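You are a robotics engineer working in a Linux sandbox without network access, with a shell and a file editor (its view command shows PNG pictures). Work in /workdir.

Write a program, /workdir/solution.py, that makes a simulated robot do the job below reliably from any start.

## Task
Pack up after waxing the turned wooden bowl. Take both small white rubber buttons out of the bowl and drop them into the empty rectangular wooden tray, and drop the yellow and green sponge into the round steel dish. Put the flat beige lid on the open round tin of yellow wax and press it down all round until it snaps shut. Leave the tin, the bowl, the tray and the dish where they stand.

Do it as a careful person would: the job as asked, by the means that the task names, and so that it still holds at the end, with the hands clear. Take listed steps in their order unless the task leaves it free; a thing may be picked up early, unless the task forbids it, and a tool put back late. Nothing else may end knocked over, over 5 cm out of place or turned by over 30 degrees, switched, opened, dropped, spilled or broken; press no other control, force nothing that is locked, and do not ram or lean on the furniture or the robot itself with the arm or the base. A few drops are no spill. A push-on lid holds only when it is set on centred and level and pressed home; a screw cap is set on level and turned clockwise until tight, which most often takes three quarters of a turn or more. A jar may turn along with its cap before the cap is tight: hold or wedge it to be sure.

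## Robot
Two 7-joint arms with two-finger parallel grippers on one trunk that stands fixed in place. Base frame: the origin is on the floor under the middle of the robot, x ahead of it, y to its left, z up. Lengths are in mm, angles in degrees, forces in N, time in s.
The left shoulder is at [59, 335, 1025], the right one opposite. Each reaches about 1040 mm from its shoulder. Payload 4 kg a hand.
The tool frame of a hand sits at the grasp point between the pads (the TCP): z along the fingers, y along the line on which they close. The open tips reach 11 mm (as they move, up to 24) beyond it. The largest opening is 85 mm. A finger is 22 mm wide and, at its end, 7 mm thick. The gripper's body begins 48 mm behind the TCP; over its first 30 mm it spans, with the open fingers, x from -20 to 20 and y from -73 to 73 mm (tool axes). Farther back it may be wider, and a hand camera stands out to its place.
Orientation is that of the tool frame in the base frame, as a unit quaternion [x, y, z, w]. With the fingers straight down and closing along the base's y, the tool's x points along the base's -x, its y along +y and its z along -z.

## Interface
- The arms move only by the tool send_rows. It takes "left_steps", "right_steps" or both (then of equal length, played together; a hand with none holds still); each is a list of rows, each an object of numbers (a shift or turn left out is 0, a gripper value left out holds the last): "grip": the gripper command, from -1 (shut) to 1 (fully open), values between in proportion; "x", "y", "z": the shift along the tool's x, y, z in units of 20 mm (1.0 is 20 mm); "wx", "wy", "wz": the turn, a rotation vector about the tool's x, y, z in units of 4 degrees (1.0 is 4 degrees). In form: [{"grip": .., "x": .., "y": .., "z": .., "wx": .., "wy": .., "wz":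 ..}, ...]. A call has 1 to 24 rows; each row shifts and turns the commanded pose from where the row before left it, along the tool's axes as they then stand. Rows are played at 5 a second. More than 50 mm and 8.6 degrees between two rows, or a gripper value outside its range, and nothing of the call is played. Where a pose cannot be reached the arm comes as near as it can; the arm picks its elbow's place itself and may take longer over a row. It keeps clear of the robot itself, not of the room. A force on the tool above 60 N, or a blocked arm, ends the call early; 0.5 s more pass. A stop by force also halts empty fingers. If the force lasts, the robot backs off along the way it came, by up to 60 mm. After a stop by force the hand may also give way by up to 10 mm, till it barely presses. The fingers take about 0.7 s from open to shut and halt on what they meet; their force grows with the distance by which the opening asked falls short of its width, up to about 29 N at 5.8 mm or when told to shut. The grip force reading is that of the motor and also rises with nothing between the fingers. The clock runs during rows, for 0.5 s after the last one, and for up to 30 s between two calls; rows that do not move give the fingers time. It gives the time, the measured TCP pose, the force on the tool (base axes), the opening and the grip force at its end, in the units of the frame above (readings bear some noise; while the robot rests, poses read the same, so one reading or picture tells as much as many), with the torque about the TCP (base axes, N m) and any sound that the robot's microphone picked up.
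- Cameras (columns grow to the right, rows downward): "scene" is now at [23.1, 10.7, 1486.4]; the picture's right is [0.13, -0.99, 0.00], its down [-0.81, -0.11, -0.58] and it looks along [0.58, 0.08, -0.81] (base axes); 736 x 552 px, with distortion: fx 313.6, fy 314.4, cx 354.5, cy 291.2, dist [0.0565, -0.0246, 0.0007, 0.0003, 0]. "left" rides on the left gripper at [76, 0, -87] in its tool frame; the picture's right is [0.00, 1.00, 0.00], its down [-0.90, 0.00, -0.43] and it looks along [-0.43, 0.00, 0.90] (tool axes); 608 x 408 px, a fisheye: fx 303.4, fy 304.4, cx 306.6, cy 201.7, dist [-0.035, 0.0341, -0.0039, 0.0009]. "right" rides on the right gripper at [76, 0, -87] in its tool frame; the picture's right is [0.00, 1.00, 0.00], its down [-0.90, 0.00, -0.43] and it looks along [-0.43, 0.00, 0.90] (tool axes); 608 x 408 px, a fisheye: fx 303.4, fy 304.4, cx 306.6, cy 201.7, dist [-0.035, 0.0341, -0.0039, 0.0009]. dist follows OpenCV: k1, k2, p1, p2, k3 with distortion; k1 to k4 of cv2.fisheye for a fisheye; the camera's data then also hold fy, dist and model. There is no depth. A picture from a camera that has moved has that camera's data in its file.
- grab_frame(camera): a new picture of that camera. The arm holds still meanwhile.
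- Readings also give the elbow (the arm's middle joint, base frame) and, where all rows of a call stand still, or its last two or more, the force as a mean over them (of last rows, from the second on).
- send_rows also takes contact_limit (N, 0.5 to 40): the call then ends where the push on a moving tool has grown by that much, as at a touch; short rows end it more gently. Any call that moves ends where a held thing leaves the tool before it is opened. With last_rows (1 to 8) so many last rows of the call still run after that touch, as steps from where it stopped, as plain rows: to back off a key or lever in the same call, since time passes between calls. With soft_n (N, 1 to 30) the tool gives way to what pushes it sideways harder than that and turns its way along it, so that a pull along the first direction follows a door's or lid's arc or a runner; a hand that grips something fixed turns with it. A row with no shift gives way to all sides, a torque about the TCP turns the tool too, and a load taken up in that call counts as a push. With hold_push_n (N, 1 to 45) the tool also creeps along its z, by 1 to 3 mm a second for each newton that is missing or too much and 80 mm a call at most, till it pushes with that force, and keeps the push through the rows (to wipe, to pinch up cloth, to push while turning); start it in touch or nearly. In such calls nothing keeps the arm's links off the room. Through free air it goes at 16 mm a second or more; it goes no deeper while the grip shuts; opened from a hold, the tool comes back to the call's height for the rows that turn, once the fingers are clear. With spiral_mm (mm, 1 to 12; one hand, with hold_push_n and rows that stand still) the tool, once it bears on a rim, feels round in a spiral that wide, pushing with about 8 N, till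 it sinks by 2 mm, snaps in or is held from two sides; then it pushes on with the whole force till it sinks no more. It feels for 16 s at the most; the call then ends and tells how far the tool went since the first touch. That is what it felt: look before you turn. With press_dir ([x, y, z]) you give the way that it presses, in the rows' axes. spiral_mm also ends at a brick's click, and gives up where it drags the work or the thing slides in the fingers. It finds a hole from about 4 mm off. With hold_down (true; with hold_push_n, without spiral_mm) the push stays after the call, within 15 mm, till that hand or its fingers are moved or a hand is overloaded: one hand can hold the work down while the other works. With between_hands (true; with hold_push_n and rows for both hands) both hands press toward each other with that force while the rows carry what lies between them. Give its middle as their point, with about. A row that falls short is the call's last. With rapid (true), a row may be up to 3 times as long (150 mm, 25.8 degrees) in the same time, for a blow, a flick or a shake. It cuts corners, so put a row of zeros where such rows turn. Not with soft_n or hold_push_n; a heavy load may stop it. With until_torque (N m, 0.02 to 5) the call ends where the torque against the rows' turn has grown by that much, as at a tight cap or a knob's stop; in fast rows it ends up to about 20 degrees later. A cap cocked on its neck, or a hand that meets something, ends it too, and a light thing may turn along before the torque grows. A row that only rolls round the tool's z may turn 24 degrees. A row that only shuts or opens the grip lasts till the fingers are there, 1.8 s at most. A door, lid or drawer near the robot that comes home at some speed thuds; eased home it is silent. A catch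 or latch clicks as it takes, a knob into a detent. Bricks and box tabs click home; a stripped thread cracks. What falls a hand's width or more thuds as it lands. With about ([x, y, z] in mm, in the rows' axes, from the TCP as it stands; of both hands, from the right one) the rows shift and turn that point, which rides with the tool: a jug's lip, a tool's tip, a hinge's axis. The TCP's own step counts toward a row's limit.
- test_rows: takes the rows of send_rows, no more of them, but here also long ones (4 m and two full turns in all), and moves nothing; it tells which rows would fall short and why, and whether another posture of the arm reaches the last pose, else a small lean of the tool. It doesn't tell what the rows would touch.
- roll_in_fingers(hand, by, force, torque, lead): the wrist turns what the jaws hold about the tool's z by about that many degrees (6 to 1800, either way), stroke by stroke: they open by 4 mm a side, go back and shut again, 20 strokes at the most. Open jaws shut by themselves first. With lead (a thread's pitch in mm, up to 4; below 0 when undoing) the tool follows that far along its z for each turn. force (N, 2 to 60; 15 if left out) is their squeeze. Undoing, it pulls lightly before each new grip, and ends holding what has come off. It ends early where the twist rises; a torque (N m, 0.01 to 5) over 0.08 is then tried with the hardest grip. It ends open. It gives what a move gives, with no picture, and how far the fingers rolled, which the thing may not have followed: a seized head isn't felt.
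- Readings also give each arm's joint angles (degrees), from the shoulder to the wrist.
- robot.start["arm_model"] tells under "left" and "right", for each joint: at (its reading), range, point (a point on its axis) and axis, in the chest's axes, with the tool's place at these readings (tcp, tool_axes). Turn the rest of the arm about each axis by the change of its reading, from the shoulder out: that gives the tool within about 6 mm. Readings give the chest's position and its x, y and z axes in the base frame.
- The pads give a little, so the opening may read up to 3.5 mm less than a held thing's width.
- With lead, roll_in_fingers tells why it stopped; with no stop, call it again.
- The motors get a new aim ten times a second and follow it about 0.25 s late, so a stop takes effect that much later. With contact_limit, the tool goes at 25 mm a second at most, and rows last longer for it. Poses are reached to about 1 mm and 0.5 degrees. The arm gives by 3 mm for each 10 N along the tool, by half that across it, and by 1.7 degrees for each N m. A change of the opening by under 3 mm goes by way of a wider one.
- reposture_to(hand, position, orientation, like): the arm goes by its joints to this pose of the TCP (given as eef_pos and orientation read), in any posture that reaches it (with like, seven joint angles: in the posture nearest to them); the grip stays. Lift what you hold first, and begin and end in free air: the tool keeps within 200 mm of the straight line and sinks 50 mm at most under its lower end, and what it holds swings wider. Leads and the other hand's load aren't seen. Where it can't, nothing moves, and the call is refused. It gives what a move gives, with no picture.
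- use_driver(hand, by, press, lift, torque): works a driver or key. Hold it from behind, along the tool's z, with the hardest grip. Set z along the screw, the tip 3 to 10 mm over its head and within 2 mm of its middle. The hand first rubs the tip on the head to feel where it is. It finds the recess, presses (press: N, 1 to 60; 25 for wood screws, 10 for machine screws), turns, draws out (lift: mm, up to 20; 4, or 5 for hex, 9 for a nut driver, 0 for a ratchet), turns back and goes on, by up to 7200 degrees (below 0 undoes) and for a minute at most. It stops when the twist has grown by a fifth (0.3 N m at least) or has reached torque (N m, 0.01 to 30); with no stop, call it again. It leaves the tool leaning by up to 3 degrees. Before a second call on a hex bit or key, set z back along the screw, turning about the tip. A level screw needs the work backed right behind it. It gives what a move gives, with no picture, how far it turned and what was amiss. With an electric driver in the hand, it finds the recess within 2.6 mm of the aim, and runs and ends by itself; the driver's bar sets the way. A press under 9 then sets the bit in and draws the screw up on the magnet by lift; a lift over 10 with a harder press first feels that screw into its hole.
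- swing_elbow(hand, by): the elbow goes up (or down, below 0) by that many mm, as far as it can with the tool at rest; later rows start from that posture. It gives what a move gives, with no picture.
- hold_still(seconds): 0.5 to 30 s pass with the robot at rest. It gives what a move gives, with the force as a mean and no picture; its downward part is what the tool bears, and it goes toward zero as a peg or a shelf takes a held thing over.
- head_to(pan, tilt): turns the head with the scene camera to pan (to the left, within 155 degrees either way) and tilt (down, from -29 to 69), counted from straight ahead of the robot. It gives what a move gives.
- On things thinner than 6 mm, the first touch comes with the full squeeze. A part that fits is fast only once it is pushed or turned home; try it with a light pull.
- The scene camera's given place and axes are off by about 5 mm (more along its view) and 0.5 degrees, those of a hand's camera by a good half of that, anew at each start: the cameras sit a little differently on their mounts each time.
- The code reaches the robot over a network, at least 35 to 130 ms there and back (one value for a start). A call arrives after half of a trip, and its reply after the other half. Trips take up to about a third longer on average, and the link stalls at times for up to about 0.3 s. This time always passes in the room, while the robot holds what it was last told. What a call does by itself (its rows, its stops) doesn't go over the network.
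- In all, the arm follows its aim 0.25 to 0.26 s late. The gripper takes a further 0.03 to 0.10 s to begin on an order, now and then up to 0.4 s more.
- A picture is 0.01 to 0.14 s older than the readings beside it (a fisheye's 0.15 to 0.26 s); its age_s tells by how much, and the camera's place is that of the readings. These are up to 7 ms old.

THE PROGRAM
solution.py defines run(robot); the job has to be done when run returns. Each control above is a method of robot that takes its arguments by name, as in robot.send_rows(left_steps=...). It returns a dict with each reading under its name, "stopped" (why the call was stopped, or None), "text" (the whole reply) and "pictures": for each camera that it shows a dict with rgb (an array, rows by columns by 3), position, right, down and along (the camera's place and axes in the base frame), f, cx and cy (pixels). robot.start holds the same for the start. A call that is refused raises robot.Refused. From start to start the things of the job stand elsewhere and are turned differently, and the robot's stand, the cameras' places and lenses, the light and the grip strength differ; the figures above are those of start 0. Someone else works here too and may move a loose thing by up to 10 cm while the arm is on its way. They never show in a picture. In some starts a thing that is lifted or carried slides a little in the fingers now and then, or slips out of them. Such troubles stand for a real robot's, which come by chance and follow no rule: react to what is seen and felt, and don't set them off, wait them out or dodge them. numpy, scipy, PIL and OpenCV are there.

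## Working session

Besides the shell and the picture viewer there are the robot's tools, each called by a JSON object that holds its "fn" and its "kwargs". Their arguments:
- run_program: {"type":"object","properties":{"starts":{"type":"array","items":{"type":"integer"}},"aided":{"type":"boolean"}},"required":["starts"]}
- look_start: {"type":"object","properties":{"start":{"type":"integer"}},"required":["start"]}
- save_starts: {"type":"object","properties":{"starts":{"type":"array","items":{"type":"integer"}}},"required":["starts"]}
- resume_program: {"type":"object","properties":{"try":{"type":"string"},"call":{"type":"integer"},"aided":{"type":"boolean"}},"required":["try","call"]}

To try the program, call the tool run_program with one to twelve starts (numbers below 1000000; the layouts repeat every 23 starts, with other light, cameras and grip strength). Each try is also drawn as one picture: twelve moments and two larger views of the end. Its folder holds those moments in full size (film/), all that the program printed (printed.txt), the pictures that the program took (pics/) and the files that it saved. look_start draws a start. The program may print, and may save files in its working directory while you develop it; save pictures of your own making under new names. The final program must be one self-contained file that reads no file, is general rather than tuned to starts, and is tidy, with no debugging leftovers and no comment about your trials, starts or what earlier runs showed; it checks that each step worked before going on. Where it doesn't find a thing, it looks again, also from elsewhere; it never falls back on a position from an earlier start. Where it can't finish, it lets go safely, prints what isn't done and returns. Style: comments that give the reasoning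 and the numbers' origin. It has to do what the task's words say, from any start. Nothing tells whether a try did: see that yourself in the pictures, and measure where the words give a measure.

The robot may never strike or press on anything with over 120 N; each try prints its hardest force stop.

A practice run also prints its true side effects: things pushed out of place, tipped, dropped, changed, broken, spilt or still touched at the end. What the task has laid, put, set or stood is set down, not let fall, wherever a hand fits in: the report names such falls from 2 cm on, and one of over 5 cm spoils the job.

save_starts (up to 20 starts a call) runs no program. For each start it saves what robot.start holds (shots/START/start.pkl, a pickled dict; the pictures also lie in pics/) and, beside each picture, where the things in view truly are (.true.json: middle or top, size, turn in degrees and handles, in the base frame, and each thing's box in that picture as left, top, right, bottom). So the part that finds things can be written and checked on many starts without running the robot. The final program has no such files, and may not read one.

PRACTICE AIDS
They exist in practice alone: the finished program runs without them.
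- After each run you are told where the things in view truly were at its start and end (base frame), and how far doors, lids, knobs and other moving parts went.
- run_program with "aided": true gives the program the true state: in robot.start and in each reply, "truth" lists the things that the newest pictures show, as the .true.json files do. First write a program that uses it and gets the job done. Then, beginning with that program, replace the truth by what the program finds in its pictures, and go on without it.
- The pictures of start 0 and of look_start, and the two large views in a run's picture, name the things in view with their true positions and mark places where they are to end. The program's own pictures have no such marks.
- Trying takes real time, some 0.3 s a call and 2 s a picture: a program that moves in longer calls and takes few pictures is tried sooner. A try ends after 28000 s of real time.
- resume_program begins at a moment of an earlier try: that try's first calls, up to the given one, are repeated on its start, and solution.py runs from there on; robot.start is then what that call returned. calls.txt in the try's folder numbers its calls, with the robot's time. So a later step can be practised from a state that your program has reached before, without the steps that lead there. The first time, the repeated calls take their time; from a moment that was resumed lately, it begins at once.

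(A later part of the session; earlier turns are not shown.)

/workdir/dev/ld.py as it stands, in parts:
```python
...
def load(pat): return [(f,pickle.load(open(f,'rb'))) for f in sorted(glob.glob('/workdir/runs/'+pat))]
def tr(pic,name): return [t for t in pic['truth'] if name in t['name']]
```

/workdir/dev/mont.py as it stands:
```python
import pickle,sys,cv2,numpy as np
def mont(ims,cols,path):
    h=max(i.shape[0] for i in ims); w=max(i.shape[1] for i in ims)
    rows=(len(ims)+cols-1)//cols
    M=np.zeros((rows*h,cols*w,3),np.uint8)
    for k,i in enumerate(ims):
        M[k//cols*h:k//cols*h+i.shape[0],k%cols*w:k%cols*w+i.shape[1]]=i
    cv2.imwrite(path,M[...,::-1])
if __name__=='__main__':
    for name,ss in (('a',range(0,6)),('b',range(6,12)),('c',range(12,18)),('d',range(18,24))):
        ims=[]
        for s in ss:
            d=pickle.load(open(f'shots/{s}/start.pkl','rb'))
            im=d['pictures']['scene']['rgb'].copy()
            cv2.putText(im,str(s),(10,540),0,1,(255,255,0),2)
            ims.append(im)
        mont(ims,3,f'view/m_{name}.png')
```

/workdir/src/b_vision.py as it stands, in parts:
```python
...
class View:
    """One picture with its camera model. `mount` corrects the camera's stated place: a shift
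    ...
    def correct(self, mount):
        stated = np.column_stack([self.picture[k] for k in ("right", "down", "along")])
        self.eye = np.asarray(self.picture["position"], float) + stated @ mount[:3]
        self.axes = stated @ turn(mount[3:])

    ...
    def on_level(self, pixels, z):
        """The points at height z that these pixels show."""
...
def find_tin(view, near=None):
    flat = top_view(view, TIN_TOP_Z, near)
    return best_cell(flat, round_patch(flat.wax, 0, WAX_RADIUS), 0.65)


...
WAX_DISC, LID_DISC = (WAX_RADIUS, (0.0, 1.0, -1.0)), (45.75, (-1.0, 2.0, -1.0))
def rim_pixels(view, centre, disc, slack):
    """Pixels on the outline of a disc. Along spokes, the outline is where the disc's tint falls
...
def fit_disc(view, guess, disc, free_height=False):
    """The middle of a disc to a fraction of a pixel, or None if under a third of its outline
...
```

```bash
cd /workdir; cat src/f_small.py src/g_lid.py src/z_run.py dev/spy.py dev/e9.py dev/t12.py
```

```text
# ================================ The buttons and the sponge ================================

FLOORS = {"bowl": BOWL_INSIDE[1][0], "dish": DISH_INSIDE[1][0], "tray": TRAY_FLOOR_Z}
SMALL_FINDERS = {"button": find_buttons, "sponge": find_sponge}
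EMPTY_GRIP = 2.0        # the sponge is squeezed to about 4 mm; less than this is nothing


def contents(bench, view, kind, container):
    found = SMALL_FINDERS[kind](view, bench.things[container].at, FLOORS[container])
    return [thing for thing in found if bench.holds(container, thing.at)]


def look_into(bench, hand, container):
    """Looks straight down into a container, and gives the small things in it by kind."""
    bench.arms.grip(hand, FULL_OPENING)
    bench.locate(container, hand)
    view = bench.look_at(hand, at_height(bench.things[container].at, FLOORS[container] + 25), 190.0, aim=None)
    return {kind: contents(bench, view, kind, container) for kind in SMALL_FINDERS}


def look_for_stray(bench, hand, kind, container, lost_at):
    """Searches the bench for a fallen thing, in a ring of views round the place where it was lost
    (a button rolls 10 cm and more). Each find is confirmed from right above."""
    def strays(view, near, span):
        found = SMALL_FINDERS[kind](view, near, bench.floor_under(near) if span < 100 else BENCH_Z, span)
        return sorted((thing for thing in found if not bench.holds(container, thing.at)),
                      key=lambda thing: apart(thing.at, near))

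    for shift in [np.zeros(3), *(190.0 * heading(np.arange(0.0, 360.0, 60.0)))]:
        middle = at_height(lost_at + shift, BENCH_Z)
        middle[0] = np.clip(middle[0], WORK_AREA[0] + 100, 800.0)       # short of the tall tools at the back
        if apart(middle, SHOULDER[hand]) > 860:
            continue
        for candidate in strays(bench.look_at(hand, middle, 330.0, aim=None), middle, 170.0):
            if apart(candidate.at, SHOULDER[hand]) < 900:
                confirmed = strays(bench.look_at(hand, candidate.at, 200.0, aim=None), candidate.at, 60.0)
                if confirmed:
                    return confirmed[:1]
    return []


def pick_up(bench, hand, choices, neighbours):
    """Takes the easiest of these things. Gives the opening that frees it, and its foot and its
    upright in tool axes."""
    arms = bench.arms
    plans = []
    for thing in choices:
        obstacles = bench.obstacles() + [small_thing(other) for other in neighbours if other is not thing]
        plans.append((*plan_grasp(hand, thing, obstacles), thing))
    _, position, axes, opening, thing = max(plans, key=lambda plan: plan[0])
    log("plan", _, position, spin_and_lean(axes), opening, thing.at, thing.size)
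    arms.grip(hand, opening)
    arms.travel(hand, position + (thing.size[2] + 4) * UP, axes, within=1.5)
    arms.lower(hand, position, axes)
    log("at", arms.pose(hand)[0] - position, arms.force(hand))
    if arms.pose(hand)[0][2] > position[2] + thing.size[2] / 2:
        raise Trouble("the fingers met something on the way down")
    arms.grip(hand, 0.0)
    log("gripped", arms.opening(hand), arms.force(hand))
    if arms.opening(hand) < EMPTY_GRIP:
        raise Trouble("the fingers closed on nothing")
    position, axes = arms.pose(hand)
    return opening, axes.T @ (thing.at - thing.size[2] * UP - position), axes.T @ UP


def set_down(bench, hand, kind, container, opening, held_foot, held_up):
    """Lowers the held thing until it touches the container's floor, and only then lets go."""
    arms = bench.arms
    touched_early = None
    for _ in range(3):
        view = bench.locate(container, hand, aim=14.0)
        if arms.opening(hand) < EMPTY_GRIP:
            raise Trouble("it slipped out")
        spot = bench.things[container]
        foot = at_height(spot.at, FLOORS[container])
        if container == "tray":     # one button to each half, so that they do not meet
            there = contents(bench, view, kind, container)
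            foot = max((foot + along * heading(spot.yaw) for along in (-30.0, 30.0)),
                       key=lambda point: min([apart(point, other.at) for other in there], default=0.0))
        position, axes = plan_release(hand, foot, held_foot, held_up, opening, bench.obstacles())
        arms.travel(hand, position + 50 * UP, axes, within=3.0)
        touched = arms.lower(hand, position - 10 * UP, axes)
        log("set", touched, arms.pose(hand)[0] - position, spin_and_lean(axes), arms.opening(hand))
        # An early touch is the rim of a container that was moved, or else the thing has slid
        # down in the fingers: a second look tells which.
        if arms.pose(hand)[0][2] < position[2] + 13 or touched_early is not None and apart(touched_early, foot) < 6:
            arms.grip(hand, opening)
            arms.rise(hand)
            return
        touched_early = foot
    raise Trouble(f"the floor of the {container} cannot be reached")


def put_away(bench, hand, kind, count, container):
    """Moves things of one kind until the hand camera sees all of them in their container."""
    arms = bench.arms
    lost_at = bench.things[container].at if container in bench.things else None
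    for _ in range(count + 5):
        try:
            if arms.opening(hand) < EMPTY_GRIP:
                arms.grip(hand, FULL_OPENING)
            seen = look_into(bench, hand, "bowl")
            choices = seen[kind]
            if not choices:
                if len(look_into(bench, hand, container)[kind]) >= count:
                    return
                choices = look_for_stray(bench, hand, kind, container, lost_at)
            if not choices:
                continue
            held = pick_up(bench, hand, choices, seen["button"] + seen["sponge"])
            try:
                set_down(bench, hand, kind, container, *held)
            finally:
                lost_at = arms.pose(hand)[0]
            there = look_into(bench, hand, container)[kind]
            log("there", [(t.at, t.size[2]) for t in there])
            if len(there) >= count:
                return
        except Trouble as trouble:
            print(f"Trying again with the {kind}: {trouble}.")
            arms.rise(hand)
    raise Trouble(f"not every {kind} is in the {container}")


# ================================ The lid ================================

# The lid is 94 mm wide and a gripper opens to 85, so it is held at three points of its side: by
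# the edges of the right hand's two parted pads, and across from them by one left fingertip. The
# left hand leans far over, as the two hands would not fit side by side.
NEST_OPENING, PROP_OPENING, PROP_LEAN = 50.0, 14.0, 46.0
NEST_DEPTH = FINGER_HALF_WIDTH + np.sqrt(LID_RADIUS ** 2 - (NEST_OPENING / 2) ** 2)    # TCP to lid's axis
TIP_LIFT = 1.0          # the fingertips stay this far above the lid's underside
LID_SQUEEZE = 8.0


def lid_hold(foot, line, gap=0.0):
    """Both hands' poses round a lid whose underside has its middle at `foot`. `line` is the
    bearing from the right hand to the left one."""
    out, lean = heading(line), np.radians(PROP_LEAN)
    nest = foot - (NEST_DEPTH + gap) * out + (tip_reach(NEST_OPENING) + TIP_LIFT) * UP
    axes = attitude(line + 90, -PROP_LEAN * out)
    edge = foot + (LID_RADIUS + gap) * out + (TIP_LIFT + FINGER_END * np.sin(lean)) * UP
    prop = edge - tip_reach(PROP_OPENING) * axes[:, 2] - PROP_OPENING / 2 * (np.cos(lean) * out - np.sin(lean) * UP)
    return {"left": (prop, axes), "right": (nest, attitude(line))}


def choose_line(foot, obstacles, liked):
    """The bearing for the hold that both arms reach and that keeps both hands clear."""
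    def merit(line):
        poses = lid_hold(foot, line, 8.0)
        room = min(clearance(obstacles, *poses[hand], opening)
                   for hand, opening in zip(HANDS, (PROP_OPENING, NEST_OPENING)))
        spare = min(reach_to_spare(hand, *poses[hand]) for hand in HANDS)
        return min(room, 12.0) + min(spare, 10.0) - 0.05 * abs(line - liked)
    return max(np.arange(70.0, 161.0, 5.0), key=merit)


def shift_rows(arms, hand, shift, count, spin=0.0):
    axes = arms.pose(hand)[1]
    poses = [(t * shift, turn(t * spin * UP) @ axes) for t in np.linspace(0, 1, count + 1)]
    return [row_between(*a, *b) for a, b in zip(poses, poses[1:])]


def held_foot(arms):
    """The middle of the held lid's underside, as the right hand's pose tells it."""
    position, axes = arms.pose("right")
    return position + axes @ (NEST_DEPTH, 0.0, tip_reach(NEST_OPENING) + TIP_LIFT)


def carry(arms, shift, spin=0.0, rows=1):
    """Shifts and turns the lid while the hands keep pressing toward each other."""
    count = int(np.ceil(max(rows, np.linalg.norm(shift) / 10.0, abs(spin) / 2.0)))
    position, axes = arms.pose("right")
    if not arms.send({hand: shift_rows(arms, hand, shift, count, spin) for hand in HANDS}, between_hands=True,
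                     hold_push_n=LID_SQUEEZE, about=(axes.T @ (held_foot(arms) - position)).tolist()):
        raise Trouble(f"the carry ended early: {arms.now['stopped']}")


def measure_lid(view, near, z):
    spot = find_lid(view, near, z)
    return spot and fit_disc(view, spot.at, LID_DISC)


def take_lid(bench):
    arms = bench.arms
    bench.locate("lid", "right")
    foot = at_height(bench.things["lid"].at, BENCH_Z)
    line = choose_line(foot, bench.obstacles(), 125.0)
    poses = lid_hold(foot + 50 * UP, line, 7.0)
    for hand, opening in (("right", NEST_OPENING), ("left", PROP_OPENING)):
        arms.grip(hand, opening)
        arms.travel(hand, *poses[hand])
    top = measure_lid(bench.look("right"), foot, BENCH_Z + LID_HEIGHT)
    log("line", line, "lid", foot, top, T("wax tin lid"))
    if top is None or apart(top, foot) > 12:
        raise Trouble("the lid has moved")
    foot = at_height(top, BENCH_Z)
    arms.go(lid_hold(foot + 8 * UP, line, 6.0), step=15.0, within=1.5)
    poses = lid_hold(foot, line, 1.5)
    for hand, (position, axes) in lid_hold(foot - 5 * UP, line, 6.0).items():
        touched = arms.lower(hand, position, axes)
        log(hand, "touch", touched, arms.pose(hand)[0] - position - 5 * UP)
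        if touched:
            poses[hand][0][2] = arms.pose(hand)[0][2] + TIP_LIFT
    arms.go(poses, step=3.0, within=1.0)
    log("before", [arms.pose(h)[0] - poses[h][0] for h in HANDS])
    carry(arms, 0 * UP, rows=10)
    rel(arms, "squeezed")
    level = arms.pose("left")[0][2] - arms.pose("right")[0][2]
    return line, level


def rel(arms, what):
    log(what, "foot", held_foot(arms), "dz", arms.pose("left")[0][2] - arms.pose("right")[0][2], "apart", apart(arms.pose("left")[0], arms.pose("right")[0]),
        [arms.force(h) for h in HANDS], [arms.opening(h) for h in HANDS], "calls", _S["calls"])


def T(name):
    return [(t["centre"], t["tilt"]) for t in _S.get("truth", []) if name in t["name"]]


def close_tin(bench):
    arms = bench.arms
    bench.look("right")
    line, level = take_lid(bench)
    tin = bench.things["tin"].at
    carry(arms, at_height(held_foot(arms), TIN_TOP_Z + 45) - held_foot(arms))
    rel(arms, "lifted")
    line2 = choose_line(tin, bench.obstacles()[:3], 105.0)
    carry(arms, at_height(tin, TIN_TOP_Z + 45) - held_foot(arms), line2 - line)
    rel(arms, "over")
    bench.look("left")
    carry(arms, at_height(tin, TIN_TOP_Z + 8) - held_foot(arms))
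    for k in range(3):
        rel(arms, "hover")
        top = held_foot(arms) + LID_HEIGHT * UP
        view = bench.look("right")
        log("   lid", fit_disc(view, top, LID_DISC), fit_disc(view, top, LID_DISC, True), T("wax tin lid"), "tin", tin, T("tin of"))
        sag = level - (arms.pose("left")[0][2] - arms.pose("right")[0][2])
        arms.send({"left": shift_rows(arms, "left", sag * UP, 2)})
    rel(arms, "end")


def run(robot):
    arms = Arms(robot)
    bench = Bench(arms)
    arms.park(*HANDS)
    bench.survey(FINDERS)
    bench.calibrate("left")
    arms.park("left")
    bench.calibrate("right")
    close_tin(bench)


# ---- dev only ----
import pickle as _pk
np.set_printoptions(precision=1, suppress=True, linewidth=220)
_S = {"clock": 0.0}
def log(*a): print(f"[{_S['clock']:.0f}]", *[round(x, 2) if isinstance(x, float) else x for x in a])
class _Spy:
    def __init__(s, r):
        s.r = r; s.start = r.start; s.Refused = r.Refused; s.T = {}; s.n = 0; s.last = r.start; s.calls = 0; s.see(r.start)
    def see(s, rep):
        if rep.get("clock") is not None: _S["clock"] = rep["clock"]; s.last = rep
        if rep.get("stopped") and "as much as was asked" not in rep["stopped"]: log("STOP", s.calls, rep["stopped"][:200])
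        for l in rep["text"].split("\n"):
            if l.startswith("heard"): log("HEARD", s.calls, l)
        if rep.get("truth"): _S["truth"] = rep["truth"]
        for t in rep.get("truth") or []:
            k = t["name"]
            if k in ("tin of beeswax polish", "wax tin lid", "button tray", "waxing sponge", "steel parts dish", "turned cherry bowl", "cherry bowl blank"):
                c = np.array(t["centre"])
                if k in s.T and np.linalg.norm(s.T[k][0] - c) > 4 and max(s.T[k][0][2], c[2]) - min(s.T[k][0][2], c[2]) < 2.5:
                    log("MOVED", k, s.T[k][0], "->", c, "since", s.T[k][1], "hands", [int(np.linalg.norm(np.array(s.last[h + "_eef_pos"]) - s.T[k][0])) for h in HANDS])
                if rep.get("pictures"): s.T[k] = (c, _S["clock"])
    def __getattr__(s, name):
        def call(**kw):
            rep = getattr(s.r, name)(**kw); s.calls += 1; _S["calls"] = s.calls
            if name != "grab_frame": rep = dict(rep); rep["truth"] = None
            s.see(rep)
            if name == "grab_frame" and rep.get("truth"):
                cam = kw["camera"]; pic = dict(rep["pictures"][cam]); pic["truth"] = rep["truth"]; pic["cam"] = cam
                pic["now"] = {k: v for k, v in s.last.items() if k not in ("pictures", "truth")}
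                _pk.dump(pic, open(f"snap_{s.calls:03d}_{cam}.pkl", "wb"))
            return rep
        return call
_run = run
def run(robot): _run(_Spy(robot))


def both(arms, shift, count, **o):
    return arms.send({h: shift_rows(arms, h, np.array(shift, float), count) for h in HANDS}, **o)

def run(robot):
    arms = Arms(robot); bench = Bench(arms)
    bench.mounts["right"] = np.array([3.3, -0.8, 6.7, 0, 0.2, -0.5]); tin = np.array([627.1, -95.8, 939.0])
    line = 105.; u = heading(105); v = heading(15)
    def level():
        sag = 5.0 - (arms.pose("left")[0][2] - arms.pose("right")[0][2])
        if abs(sag) > 1: arms.send({"left": shift_rows(arms, "left", sag * UP, 2)})
    def see(guess):
        top = fit_disc(bench.look("right"), guess, LID_DISC, True); return top
    for d in OFFS(u, v):
        level()
        for k in range(4):
            top = see(held_foot(arms) + 10 * UP); e = at_height(tin + d, 950) - top
            log("  align", e, fit_disc.dbg)
            if np.linalg.norm(e[:2]) < 0.5 and abs(e[2]) < 1.5: break
            both(arms, e, 2)
        both(arms, (946 - top[2]) * UP, 3)
        top = see(held_foot(arms) + 10 * UP)
        log("d", d, "down", top - tin, arms.force("left") + arms.force("right"), T("tin"))
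        arms.send({h: shift_rows(arms, h, s * 12 * u, 4) for h, s in zip(HANDS, (1, -1))})
        top = see(top); log("  free", top - tin, fit_disc.dbg, T("tin"))
        if top[2] > 944.5:
            arms.go({"left": lid_hold(tin + 60 * UP, line, 130)["left"], "right": lid_hold(tin + 25 * UP, line, 8)["right"]})
            arms.grip("right", 0); ax = attitude(line)
            arms.go({"right": (top + 30 * UP, ax)}, within=1)
            arms.lower("right", top + 10 * UP, ax); log("  touch", arms.pose("right")[0] - [0, 0, 23.8])
            arms.send({"right": [{"z": 0.0}] * 8}, hold_push_n=6, spiral_mm=6)
            log("  spiral", arms.pose("right")[0] - [0, 0, 23.8], [l for l in arms.now["text"].split("\n") if not l.startswith(("left", "right", "clock", "chest", "head"))])
            arms.go({"right": (top + 40 * UP, ax)}); arms.grip("right", 50)
            arms.go({"right": lid_hold(tin + 25 * UP, line, 8)["right"]})
            top = see(top); log("  after", top - tin, T("tin"))
        foot = top - 10 * UP
        tin = at_height(top, 939) if top[2] < 944.5 else tin
        arms.go(lid_hold(foot + 0.5 * UP, line, 5), step=10, within=1); arms.go(lid_hold(foot + 0.5 * UP, line, 0), step=3, within=1)
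        carry(arms, 0 * UP, rows=10); carry(arms, 10 * UP, rows=5)
OFFS = lambda u, v: [0 * u, 2 * u, -2 * u, 2 * v, 4 * u, -4 * v, -4 * u]
for f in 'a_head b_vision'.split(): exec(open(f'src/{f}.py').read())
exec(open('dev/ld.py').read())
np.set_printoptions(precision=2,suppress=True,linewidth=200)
def fit5(view,top):
    px=rim_pixels(view,top,LID_DISC,4.0); rays=view.on_level(px,top[2])-view.eye
    def mis(x):
        n=np.array([-x[3],-x[4],1.]); p=view.eye+rays*(((x[:3]-view.eye)@n)/(rays@n))[:,None]
        return np.linalg.norm(p-x[:3],axis=1)-LID_DISC[0]
    R=[least_squares(mis,np.r_[top,0.1*heading(a)[:2]],loss='cauchy',f_scale=.2,x_scale=[1,1,1,.02,.02]) for a in (0,90,180,270)]
    R.sort(key=lambda r:r.cost)
    return [(r.x[:3],np.degrees(r.x[3:]),round(r.cost,3)) for r in (R[0],R[-1])]
M=np.array([3.3, -0.8, 6.7, 0, 0.2, -0.5])
ims=[]
for f,p in load('013_start5/snap_0[567]*right*')+load('015*/snap*right*')+load('016*/snap_0[012]*right*'):
    v=View(p,M); l=tr(p,'wax tin lid')[0]; top=np.array(l['centre'])+5*UP
    c=fit_disc(v,top,LID_DISC,True)
    if c is None: print(f,'none'); continue
    a,b=fit5(v,c); print(f[14:-10],l['tilt'],l['centre'],tr(p,'tin of') and tr(p,'tin of')[0]['centre'][:2],c,'|',*a,'|',b[1],b[2])
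    if '016' in f: ims.append(p['rgb'])
mont(ims[2:6],2,'view/a.png')
```

```bash
cd /workdir; python3 - <<'E'
import json,glob
f=sorted(glob.glob('shots/0/**/*.true.json',recursive=True))
print(f)
for g in f[:3]:
    d=json.load(open(g))
    L=d if isinstance(d,list) else d.get('things',d)
    for t in L:
        if any(k in t['name'] for k in('tin','lid')): print(g,t)
E
cat runs/016*/printed.txt | tail -30; cat dev/ld.py; cat dev/t10.py; tail -5 runs/013_start5/calls.txt
```

```text
['shots/0/pics/000_left.true.json', 'shots/0/pics/000_right.true.json', 'shots/0/pics/000_scene.true.json']
shots/0/pics/000_left.true.json {'name': 'tin of beeswax polish', 'centre': [584.0, -123.0, 927.0], 'size': [90.0, 90.0, 23.0], 'yaw': -99.0, 'tilt': 0, 'foot_top_z': [915.0, 938.0], 'box': [56, 243, 114, 305]}
shots/0/pics/000_right.true.json {'name': 'tin of beeswax polish', 'centre': [584.0, -123.0, 927.0], 'size': [90.0, 90.0, 23.0], 'yaw': -99.0, 'tilt': 0, 'foot_top_z': [915.0, 938.0], 'box': [508, 255, 553, 305]}
shots/0/pics/000_scene.true.json {'name': 'tin of beeswax polish', 'centre': [584.0, -123.0, 927.0], 'size': [90.0, 90.0, 23.0], 'yaw': -99.0, 'tilt': 0, 'foot_top_z': [915.0, 938.0], 'box': [415, 234, 454, 266]}
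[164]   align [-1.5  2.2 -0.5] (157, 950.52, 0.02)
[167]   align [-0.2  0.4 -0.1] (158, 950.11, 0.02)
[169] d [-0.5  1.9  0. ] down [-0.4  1.8  7.2] [ 1.2  0.  -2.4] [([631.0, -89.0, 931.0], 1), ([632.0, -89.0, 942.0], 1)]
[172]   free [-2.7  3.   2.6] (151, 941.58, 0.02) [([629.0, -87.0, 927.0], 0), ([630.0, -88.0, 937.0], 0)]
[183]   align [-1.  -2.4 -0.9] (157, 950.89, 0.01)
[185]   align [-0.1 -0.5 -0.3] (157, 950.35, 0.01)
[187] d [ 0.5 -1.9 -0. ] down [ 0.1 -2.2  6.5] [ 0.4  0.5 -1.6] [([629.0, -89.0, 930.0], 1), ([629.0, -89.0, 941.0], 1)]
[190]   free [-0.2 -1.6  2.3] (150, 941.33, 0.02) [([629.0, -89.0, 927.0], 0), ([629.0, -89.0, 937.0], 0)]
[201]   align [ 1.6  0.6 -1.1] (157, 951.06, 0.01)
[204]   align [ 0.  -0.2  0.4] (157, 949.57, 0.0)
[206] d [1.9 0.5 0. ] down [2.1 1.  7.7] [ 0.3  0.9 -0.7] [([631.0, -88.0, 932.0], 0), ([631.0, -88.0, 943.0], 0)]
[209]   free [0.6 2.7 2.6] (154, 941.6, 0.01) [([630.0, -87.0, 927.0], 0), ([630.0, -87.0, 937.0], 0)]
[220]   align [-2.4  3.2 -1.1] (157, 951.1, 0.02)
[222] MOVED tin of beeswax polish [631. -86. 936.] -> [628. -83. 936.] since 219.7 hands [68, 54]
[222]   align [ 0.3  0.7 -0.6] (156, 950.58, 0.01)
[224]   align [-0.6 -0.   0. ] (157, 949.97, 0.02)
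[227]   align [ 0.4 -0.3  0.5] (157, 949.49, 0.02)
[229] d [-1.   3.9  0. ] down [-1.9  4.4  7.4] [ 0.3 -1.5 -0.6] [([628.0, -82.0, 932.0], 0), ([628.0, -82.0, 942.0], 0)]
[232]   free [-2.1  5.5  2.5] (154, 941.52, 0.02) [([628.0, -81.0, 927.0], 0), ([628.0, -81.0, 937.0], 0)]
[242]   align [-4.8 -0.9 -1.3] (157, 951.33, 0.02)
[244] MOVED wax tin lid [629. -81. 947.] -> [625. -82. 946.] since 241.8 hands [61, 52]
[244]   align [-1.3 -0.1 -0.6] (156, 950.6, 0.0)
[246]   align [0.8 0.8 0.3] (158, 949.72, 0.01)
[249]   align [ 0.2 -0.3  0.2] (156, 949.84, 0.02)
[251] d [-3.9 -1.  -0. ] down [-4.2 -0.4  6.7] [ 0.6 -0.1 -1.1] [([623.0, -81.0, 931.0], 1), ([623.0, -82.0, 941.0], 1)]
[254]   free [-5.7  2.3  2.5] (149, 941.5, 0.02) [([622.0, -78.0, 927.0], 0), ([622.0, -79.0, 937.0], 0)]
[264]   align [ 0.4 -3.8  0. ] (155, 949.97, 0.02)
[266]   align [ 0.3 -0.3 -0.3] (155, 950.33, 0.02)
[268] d [ 1.  -3.9 -0. ] down [ 1.  -3.9  6.4] [ 0.1 -0.2 -0.5] [([623.0, -82.0, 930.0], 1), ([623.0, -82.0, 941.0], 1)]
[271]   free [-0.6 -2.3  2.3] (152, 941.34, 0.0) [([621.0, -81.0, 927.0], 0), ([621.0, -81.0, 937.0], 0)]
import pickle,glob,sys
sys.path.insert(0,'/workdir/dev')
from mont import mont
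def load(pat): return [(f,pickle.load(open(f,'rb'))) for f in sorted(glob.glob('/workdir/runs/'+pat))]
def tr(pic,name): return [t for t in pic['truth'] if name in t['name']]
for f in 'a_head b_vision'.split(): exec(open(f'src/{f}.py').read())
exec(open('dev/ld.py').read())
np.set_printoptions(precision=1,suppress=True,linewidth=200)
ims=[];n=0;R={True:[],False:[]}
def crop(v,c,txt):
    g=level_grid((c[0]-45,c[0]+45,c[1]-45,c[1]+45),c[2],0.4)
    im=v.sample(g)[::-1,::-1].astype(np.uint8).copy()
    for k,x in enumerate(txt): cv2.putText(im,x,(3,12+14*k),0,0.42,(255,255,0),1)
    ims.append(im)
for pat in sys.argv[1:]:
 for f,p in load(pat):
  if p['cam']=='scene': continue
  v=View(p); T=tr(p,'gripping'); below=at_height(v.eye,865)
  if v.axes[2,2]>-0.9: continue
  F=find_buttons(v,below,855,150)
  for t in T:
    c=np.array(t['centre'],float)
    if apart(v.eye,c)>0.35*(v.eye[2]-c[2]) or c[2]>880: continue
    n+=1; s=min(F,key=lambda s:apart(s.at,c),default=None); ly=t['tilt']>45
    if s is None or apart(s.at,c)>12: crop(v,c,[f[14:-4],'missed']); continue
    R[ly].append((s.dbg[0]/s.dbg[1],*s.dbg,apart(s.at,c),abs(wrap(s.yaw-t['yaw'],180))))
    if ly!=(s.size[2]<30): crop(v,c,[f[14:-4],'pose '+str(s.dbg)])
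  for s in F:
    if min([apart(s.at,t['centre']) for t in T],default=99)>12: crop(v,s.at-[0,0,10],[f[14:-4],'false '+str(s.dbg)])
print(n,len(ims))
for k in R: print(k,len(R[k]),'ratio,len,wid,area,err,yaw\n',np.percentile(R[k],[0,10,50,90,100],axis=0).round(2))
if ims: mont(ims[:40],8,'view/a.png')
71 115.9 s grab_frame
72 117.0 s send_rows
73 118.1 s hold_still
74 118.4 s grab_frame
75 119.5 s send_rows
```

View /workdir/view/a.png

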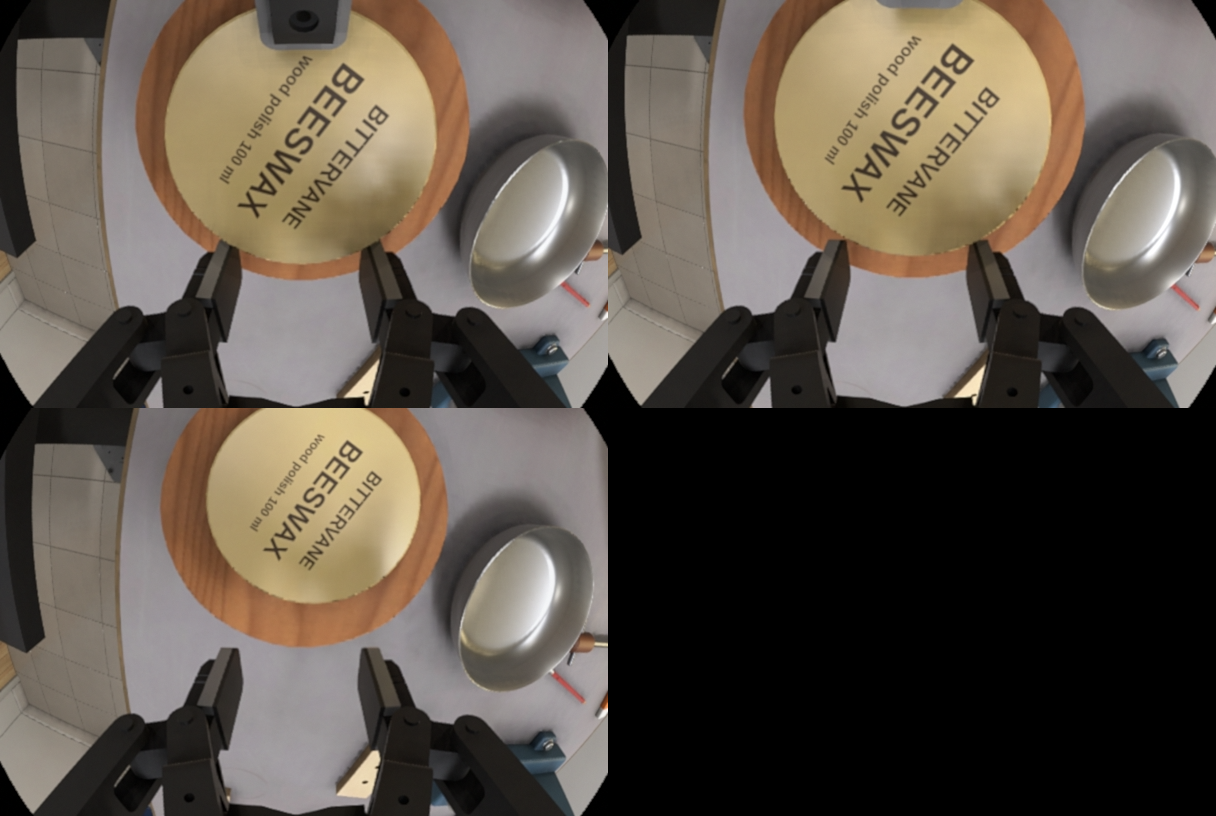

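```bash
cd /workdir; for d in runs/*; do echo $d $(ls $d/snap* 2>/dev/null | wc -l); done; cat > dev/t13.py <<'E'
for f in 'a_head b_vision'.split(): exec(open(f'src/{f}.py').read())
exec(open('dev/ld.py').read())
import os,collections
np.set_printoptions(precision=2,suppress=True,linewidth=200)
sets=collections.defaultdict(list)
for f,p in load('0*/snap*'):
    if p['cam']=='scene': continue
    t=tr(p,'tin of')
    if not t: continue
    v=View(p); c=np.array([*t[0]['centre'][:2],938.])
    d=np.linalg.norm(v.eye-c); 
    if not 170<d<275 or (c-v.eye)@v.axes[:,2]/d<np.cos(np.radians(11)): continue
    s=find_tin(v,c); c2=s and fit_disc(v,s.at,WAX_DISC)
    if c2 is None: continue
    sets[(f.split('/')[3],p['cam'],tuple(t[0]['centre']))].append((v,c2))
for k,L in sets.items():
    if len(L)<5: continue
    L=L[:5]; views=[a for a,b in L]; cs=[b for a,b in L]
    for v in views: v.correct(np.zeros(6))
    outl=[rim_pixels(v,c,WAX_DISC,3.0) for v,c in L]
    def mis(x):
        E=[]
        for v,px in zip(views,outl):
            v.correct(x[:6]); E.append(np.linalg.norm(v.on_level(px,x[8])[:,:2]-x[6:8],axis=1)-x[9])
        return np.concatenate(E+[x[:3]/6,x[3:6]/.6])
    r=least_squares(mis,np.r_[np.zeros(6),np.mean(cs,0),43.6],loss='soft_l1',f_scale=.5)
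    print(k,r.x,np.sqrt(np.mean(r.fun[:-6]**2)).round(3),[len(o) for o in outl])
E
python3 dev/t13.py
```

```text
runs/003_start0 22
runs/004_start0 10
runs/005_start0 18
runs/006_start0 24
runs/007_start0 30
runs/008_start0 16
runs/008_start1 16
runs/008_start3 16
runs/008_start4 16
runs/009_start1 18
runs/009_start3 18
runs/009_start8 18
runs/010_start0 0
runs/011_start0 32
runs/011_start1 26
runs/011_start3 26
runs/012_start2 16
runs/012_start5 13
runs/012_start6 13
runs/013_start1 18
runs/013_start5 18
runs/014_start5 1
runs/015_start5 10
runs/016_start5 33Traceback (most recent call last):
  File "/workdir/dev/t13.py", line 6, in <module>
    for f,p in load('0*/snap*'):
               ~~~~^^^^^^^^^^^^
  File "<string>", line 4, in load
_pickle.UnpicklingError: A load persistent id instruction was encountered, but no persistent_load function was specified.
```

```bash
cd /workdir; ls runs/003_start0/snap* | head -3;  sed -i "s/load('0\*\/snap\*')/load('0*\/snap*.pkl')/" dev/t13.py; python3 dev/t13.py
```

```text
runs/003_start0/snap_01_left_bowl_hi.pkl
runs/003_start0/snap_01_left_bowl_hi.png
runs/003_start0/snap_02_right_lid_hi.pklTraceback (most recent call last):
  File "/workdir/dev/t13.py", line 7, in <module>
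    if p['cam']=='scene': continue
       ~^^^^^^^
KeyError: 'cam'
```

```bash
cd /workdir; sed -i "s/p\['cam'\]=='scene'/p.get('cam','scene')=='scene'/" dev/t13.py; python3 dev/t13.py
```

```text
('009_start3', 'left', (609.0, -129.0, 927.0)) [   0.23   -1.85    1.74   -0.34    0.45    0.06  608.   -129.36  938.8    43.89] 0.138 [180, 180, 180, 180, 180]
('009_start3', 'right', (609.0, -129.0, 927.0)) [  -2.49    1.05   -3.13   -0.19    0.11   -0.12  609.64 -128.32  939.05   43.69] 0.131 [180, 180, 180, 180, 180]
('009_start8', 'left', (654.0, -157.0, 927.0)) [   1.39    1.35    0.55   -0.11   -0.2    -0.41  653.99 -158.29  938.95   43.57] 0.152 [180, 180, 180, 180, 180]
('009_start8', 'right', (654.0, -157.0, 927.0)) [  -1.45   -3.31    1.44    0.29    0.3    -0.15  652.88 -156.42  939.09   43.82] 0.123 [180, 180, 180, 178, 180]
('011_start1', 'left', (663.0, -154.0, 927.0)) [   1.4     0.87    3.11   -0.05    0.15   -0.05  663.6  -153.36  939.11   43.65] 0.141 [180, 180, 180, 180, 175]
('011_start1', 'right', (663.0, -154.0, 927.0)) [   1.64    0.94    2.49   -0.21    0.01    0.01  662.92 -155.08  938.96   43.68] 0.115 [180, 180, 180, 180, 180]
('011_start3', 'left', (609.0, -129.0, 927.0)) [   0.78   -1.56    2.43   -0.25    0.33    0.12  608.01 -129.31  938.96   43.75] 0.131 [180, 180, 180, 180, 180]
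('011_start3', 'right', (609.0, -129.0, 927.0)) [  -2.91    1.53   -2.27   -0.06    0.24   -0.14  609.55 -128.43  939.15   43.52] 0.134 [180, 180, 180, 180, 180]
('013_start1', 'left', (663.0, -154.0, 927.0)) [   1.09    0.92    3.12    0.      0.21    0.05  663.86 -153.57  938.64   43.77] 0.12 [180, 180, 180, 180, 177]
('013_start1', 'right', (663.0, -154.0, 927.0)) [   1.11    0.73    2.24   -0.33    0.1     0.57  662.71 -155.33  938.91   43.73] 0.114 [180, 180, 180, 180, 180]
('013_start5', 'left', (628.0, -96.0, 927.0)) [ -2.73  -1.55  -2.13  -0.02  -0.07  -0.02 628.49 -97.14 938.91  43.82] 0.147 [180, 180, 180, 180, 180]
('013_start5', 'right', (628.0, -96.0, 927.0)) [  3.3   -0.76   6.7   -0.03   0.17  -0.46 627.06 -95.84 938.99  43.61] 0.143 [180, 180, 180, 180, 180]
```

```bash
cd /workdir; head -12 runs/016*/printed.txt; echo; cat runs/015*/printed.txt | head -40; echo; cat runs/014*/printed.txt | head; echo; cat runs/013_start5/printed.txt | head -40; python3 dev/t12.py | cut -c1-220
```

```text
[118]   align [ 1.7 -0.2 -6.6] (157, 956.61, 0.01)
[120]   align [ 0.1  0.1 -0.2] (158, 950.17, 0.01)
[122] d [-0.  0.  0.] down [0.6 0.4 8. ] [-0.5 -0.9  4.5] [([628.0, -96.0, 927.0], 0), ([628.0, -96.0, 943.0], 1)]
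[125]   free [0.  0.4 6.5] (147, 945.45, 0.2) [([627.0, -95.0, 927.0], 0), ([625.0, -95.0, 941.0], 6)]
[131]   touch [626.1 -94.7 946.3]
[148]   spiral [632.3 -90.2 942.1] ['the right tool went since the first touch: [6.2, 4.4, -2.8]']
[149] HEARD 18 heard: snap
[153] MOVED tin of beeswax polish [627. -95. 927.] -> [632. -90. 927.] since 125.1 hands [212, 84]
[153]   after [4.7 5.7 2.7] [([632.0, -90.0, 927.0], 0), ([632.0, -91.0, 937.0], 0)]
[164]   align [-1.5  2.2 -0.5] (157, 950.52, 0.02)
[167]   align [-0.2  0.4 -0.1] (158, 950.11, 0.02)
[169] d [-0.5  1.9  0. ] down [-0.4  1.8  7.2] [ 1.2  0.  -2.4] [([631.0, -89.0, 931.0], 1), ([632.0, -89.0, 942.0], 1)]

[127] d 0.0 0.0 [  0.4   0.4 938. ] [-0.1  0.  -0.5] [ -0.3   0.2 936.6] [1.3 1.3 3.9] [ -0.5   0.1 934.9] [0.5 0.1 7.3] sq 7.55 [([628.0, -96.0, 927.0], 0), ([626.0, -95.0, 941.0], 6)]
[138] d 1.5 -0.0 [  1.2  -0.3 936.8] [ 0.1 -0.6  0.2] [  1.5   0.2 936.2] [-0.5  0.8 -0.2] [  1.7   0.3 935.9] [ 0.3 -1.1  4.6] sq 7.02 [([627.0, -95.0, 927.0], 0), ([626.0, -93.0, 942.0], 6)]
[150] MOVED wax tin lid [626. -93. 942.] -> [627. -97. 943.] since 138.5 hands [57, 54]
[150] d -1.5 0.0 [ -1.3  -0.2 937.6] [ 0.7  0.2 -1.4] [ -1.4  -0.2 935.5] [-0.2 -0.5  2.3] [ -1.7   0.6 933.1] [-0.4  0.5  4. ] sq 8.6 [([628.0, -95.0, 927.0], 0), ([627.0, -97.0, 943.0], 2)]
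[161] d -0.0 1.5 [ -0.3   0.8 937.6] [0.  0.4 0.7] [  0.    0.6 934.5] [-1.2 -0.6 -0.7] [ -0.3   2.2 933.4] [-1.3 -0.5 -0.2] sq 7.74 [([628.0, -95.0, 927.0], 0), ([628.0, -95.0, 942.0], 2)]
[172] d 0.0 -1.5 [  0.   -1.3 936. ] [0.2 0.  0.8] [  0.4  -1.6 936. ] [ 0.7 -0.5 -1. ] [ -0.2  -1.1 933.1] [ 0.7 -1.   3.6] sq 8.95 [([628.0, -95.0, 927.0], 0), ([625.0, -96.0, 943.0], 2)]
[183] MOVED wax tin lid [625. -96. 943.] -> [625. -92. 944.] since 172.0 hands [63, 48]
[183] d 3.0 -0.0 [  3.1   0.3 937.4] [-0.8 -0.5 -0.4] [  2.5   0.2 935.9] [ 2.  -0.1  0.6] [  2.7   0.2 935.7] [ 0.7 -1.8  4.1] sq 7.56 [([627.0, -95.0, 927.0], 0), ([625.0, -92.0, 944.0], 4)]
[194] MOVED wax tin lid [625. -92. 944.] -> [626. -98. 944.] since 183.2 hands [55, 56]
[194] d -3.0 0.0 [ -3.7   0.5 937.3] [0.1 0.  0.5] [ -2.9  -0.2 934.6] [-0.7  0.2  2.1] [ -2.5  -1.1 933.2] [0.8 0.6 2. ] sq 7.92 [([627.0, -95.0, 927.0], 0), ([626.0, -98.0, 944.0], 1)]
[206] MOVED wax tin lid [626. -98. 944.] -> [630. -95. 944.] since 194.3 hands [63, 49]
[206] d -0.0 3.0 [ -0.1   2.8 937.5] [ 0.7 -0.1  1.1] [  0.5   3.1 934.6] [ 1.5 -0.4  0.6] [ -0.8   4.3 933.9] [0.1 0.9 1.4] sq 9.79 [([627.0, -95.0, 927.0], 0), ([630.0, -95.0, 944.0], 1)]
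[218] MOVED wax tin lid [630. -95. 944.] -> [623. -96. 944.] since 206.5 hands [60, 51]
[218] d 0.0 -3.0 [ -0.2  -2.9 937.3] [ 0.3  0.7 -0.6] [ -0.1  -2.2 935. ] [-0.4  0.1  0.4] [ -0.3  -2.7 934.8] [0.3 0.6 4.2] sq 9.17 [([627.0, -95.0, 927.0], 0), ([623.0, -96.0, 944.0], 2)]
[229] d 0.0 0.0 [  0.5   0.2 937.1] [ 0.   0.  -0.2] [ -1.    0.1 934.6] [-0.4  0.1  1.8] [  0.5   0.  933.8] [-0.5  0.2  0.5] sq 7.78 [([626.0, -95.0, 927.0], 0), ([626.0, -95.0, 943.0], 2)]

[121] d 0.0 0.0 at 1.05 0.22 z 936.69 dz 5.7 [array([-1.2,  1.3, -0.5]), array([ 0.7, -1.7,  0.3])]
[127] d 1.5 -0.0 at 1.32 -0.36 z 936.49 dz 5.5 [array([ 0.2, -0.7, -0.4]), array([-0.3, -0.1,  0.2])]
[133] d 3.0 -0.0 at 2.82 0.17 z 938.21 dz 5.5 [array([0.1, 1. , 0.1]), array([ 0.2, -1.8, -0.2])]
[138] d 4.5 -0.0 at 4.34 0.68 z 938.41 dz 4.4 [array([-0.6,  2. , -0.1]), array([ 0. , -1.2,  0.3])]
[144] d -1.5 0.0 at -1.97 0.31 z 939.41 dz 6.8 [array([0.4, 2. , 1.1]), array([ 0.3, -2.7, -0.4])]
[150] d -3.0 0.0 at -2.66 0.28 z 937.76 dz 4.9 [array([-1.1,  0.6, -1.1]), array([0. , 0. , 0.5])]
[156] d -4.5 0.0 at -5.24 -0.51 z 937.36 dz 6.0 [array([0.3, 0.5, 0.8]), array([-0.3,  0.5, -0.1])]
[164] d -0.0 1.5 at -0.68 1.02 z 935.46 dz 6.1 [array([-0.5,  0.4,  0.8]), array([-0.6, -0.8,  0.1])]
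[169] d -0.0 3.0 at 0.12 3.82 z 940.46 dz 4.4 [array([0.3, 0.4, 1. ]), array([ 1.1, -0.6, -0.1])]
[175] d -0.0 4.5 at -0.29 4.96 z 939.96 dz 5.1 [array([-0.1,  0.6, -0.4]), array([-0.5,  0.1,  0.9])]

[92] line 125.0 lid [ 578. -290.  850.] [ 579.6 -289.8  860. ] [([580.0, -290.0, 855.0], 0)]
[96] left touch True [ 0.3  0.3 -1.9]
[98] right touch True [ 0.8  1.5 -1. ]
[99] before [array([-0.7,  0.1,  0.4]), array([ 0.2, -0.7, -0.5])]
[101] squeezed foot [ 579.  -290.3  850. ] dz 4.9 apart 107.44 [array([-5.7,  5.8,  3. ]), array([ 5.1, -5.6, -0.7])] [13.9, 50.3] calls 61
[105] lifted foot [ 579.1 -289.7  983.1] dz 2.5 apart 107.37 [array([-6. ,  6.9, -0.3]), array([ 4.8, -6.1,  0.4])] [14.3, 50.9] calls 62
[110] over foot [626.2 -96.5 983.4] dz -0.2 apart 106.4 [array([-4.3, 10.8, -0.9]), array([  4.5, -10. ,   0.1])] [14.6, 51.0] calls 63
[112] hover foot [626.  -95.9 947.1] dz -1.6 apart 106.76 [array([-3.7,  7.2, -0.1]), array([ 4. , -8.3,  0.3])] [14.9, 50.6] calls 66
[113]    lid [626.7 -97.8 957.1] [627.2 -98.1 952.3] [([627.0, -97.0, 950.0], 5)] tin [627.1 -95.8 939. ] [([628.0, -96.0, 927.0], 0)]
[115] hover foot [625.9 -95.9 947. ] dz 5.3 apart 107.08 [array([-2.4,  8.2, -0.2]), array([ 3.8, -8.2,  0.5])] [14.9, 50.6] calls 69
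[116]    lid [626.7 -97.  957. ] [626.8 -97.4 955.6] [([627.0, -97.0, 953.0], 0)] tin [627.1 -95.8 939. ] [([628.0, -96.0, 927.0], 0)]
[117] hover foot [625.9 -95.9 946.9] dz 5.5 apart 106.98 [array([-3.8,  7.3,  0.7]), array([ 3.2, -7.7,  0.3])] [14.9, 50.6] calls 72
[118]    lid None None [([627.0, -97.0, 953.0], 0)] tin [627.1 -95.8 939. ] [([628.0, -96.0, 927.0], 0)]
[120] end foot [625.9 -95.9 946.8] dz 5.1 apart 107.1 [array([-4.3,  7.7, -0.2]), array([ 3.6, -6.7, -1.2])] [14.9, 50.6] calls 75
013_start5/snap_054 0 [580.0, -290.0, 855.0] [628.0, -96.0] [ 579.63 -289.8   859.08] | [ 579.79 -290.14  859.33] [-0.66  1.37] 1.237 | [-0.66  1.37] 1.237
013_start5/snap_068 5 [627.0, -97.0, 950.0] [628.0, -96.0] [627.06 -97.46 954.76] | [626.63 -95.96 954.12] [ 1.23 -4.35] 0.735 | [ 1.23 -4.35] 0.735
013_start5/snap_071 0 [627.0, -97.0, 953.0] [628.0, -96.0] [626.5  -96.09 956.99] | [626.78 -96.33 957.11] [-0.69  0.62] 0.742 | [-0.69  0.62] 0.742
013_start5/snap_074 0 [627.0, -97.0, 953.0] [628.0, -96.0] [626.48 -96.11 956.92] | [626.73 -96.35 957.04] [-0.59  0.65] 0.779 | [-0.59  0.65] 0.779
015_start5/snap_011 6 [626.0, -95.0, 941.0] [628.0, -96.0] [627.6  -96.11 945.56] | [625.62 -95.03 945.15] [ 4.94 -2.51] 0.704 | [ 4.94 -2.51] 0.704
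015_start5/snap_022 6 [626.0, -93.0, 942.0] [627.0, -95.0] [626.58 -94.56 946.57] | [624.86 -92.98 945.86] [ 4.41 -4.18] 0.562 | [ 4.41 -4.18] 0.562
015_start5/snap_033 2 [627.0, -97.0, 943.0] [628.0, -95.0] [627.3  -95.99 947.29] | [626.94 -96.34 947.44] [0.87 0.9 ] 0.62 | [0.87 0.9 ] 0.62
015_start5/snap_044 2 [628.0, -95.0, 942.0] [628.0, -95.0] [628.42 -94.62 946.64] | [627.81 -94.33 946.47] [ 1.53 -0.68] 0.822 | [ 1.53 -0.68] 0.822
015_start5/snap_055 2 [625.0, -96.0, 943.0] [628.0, -95.0] [625.16 -95.02 946.81] | [624.57 -95.23 946.87] [1.47 0.57] 0.721 | [1.47 0.57] 0.721
015_start5/snap_066 4 [625.0, -92.0, 944.0] [627.0, -95.0] [625.74 -92.86 948.31] | [624.57 -91.95 947.86] [ 2.94 -2.31] 0.774 | [ 2.94 -2.31] 0.774
015_start5/snap_077 1 [626.0, -98.0, 944.0] [627.0, -95.0] [625.74 -97.4  947.7 ] | [625.66 -97.5  947.72] [0.23 0.23] 0.47 | [0.23 0.23] 0.47
015_start5/snap_089 1 [630.0, -95.0, 944.0] [627.0, -95.0] [630.   -94.39 948.26] | [629.94 -94.34 948.23] [ 0.16 -0.11] 0.54 | [ 0.16 -0.11] 0.54
015_start5/snap_100 2 [623.0, -96.0, 944.0] [627.0, -95.0] [623.45 -96.44 948.44] | [623.13 -96.11 948.27] [ 0.83 -0.85] 0.758 | [ 0.83 -0.85] 0.758
015_start5/snap_111 2 [626.0, -95.0, 943.0] [626.0, -95.0] [625.64 -94.97 947.46] | [625.34 -94.63 947.26] [ 0.81 -0.91] 0.773 | [ 0.81 -0.91] 0.773
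016_start5/snap_002 0 [626.0, -96.0, 952.0] [628.0, -96.0] [625.4  -95.63 956.6 ] | [625.54 -95.69 956.67] [-0.35  0.22] 0.668 | [-0.35  0.22] 0.668
016_start5/snap_005 0 [627.0, -96.0, 946.0] [628.0, -96.0] [626.97 -95.94 950.17] | [627.11 -95.9  950.15] [-0.38 -0.1 ] 0.682 | [-0.38 -0.1 ] 0.682
016_start5/snap_008 1 [628.0, -96.0, 943.0] [628.0, -96.0] [627.7  -95.36 947.03] | [627.64 -95.36 947.03] [0.17 0.01] 0.663 | [0.17 0.01] 0.663
016_start5/snap_011 6 [625.0, -95.0, 941.0] [627.0, -95.0] [627.12 -95.43 945.46] | [625.   -94.95 945.54] [ 5.1  -0.51] 0.602 | [ 5.1  -0.51] 0.602
016_start5/snap_022 0 [632.0, -91.0, 937.0] [632.0, -90.0] [631.8  -90.15 941.69] | [630.72 -87.39 941.47] [ 3.81 -9.79] 0.528 | [0.25 0.97] 0.57
```

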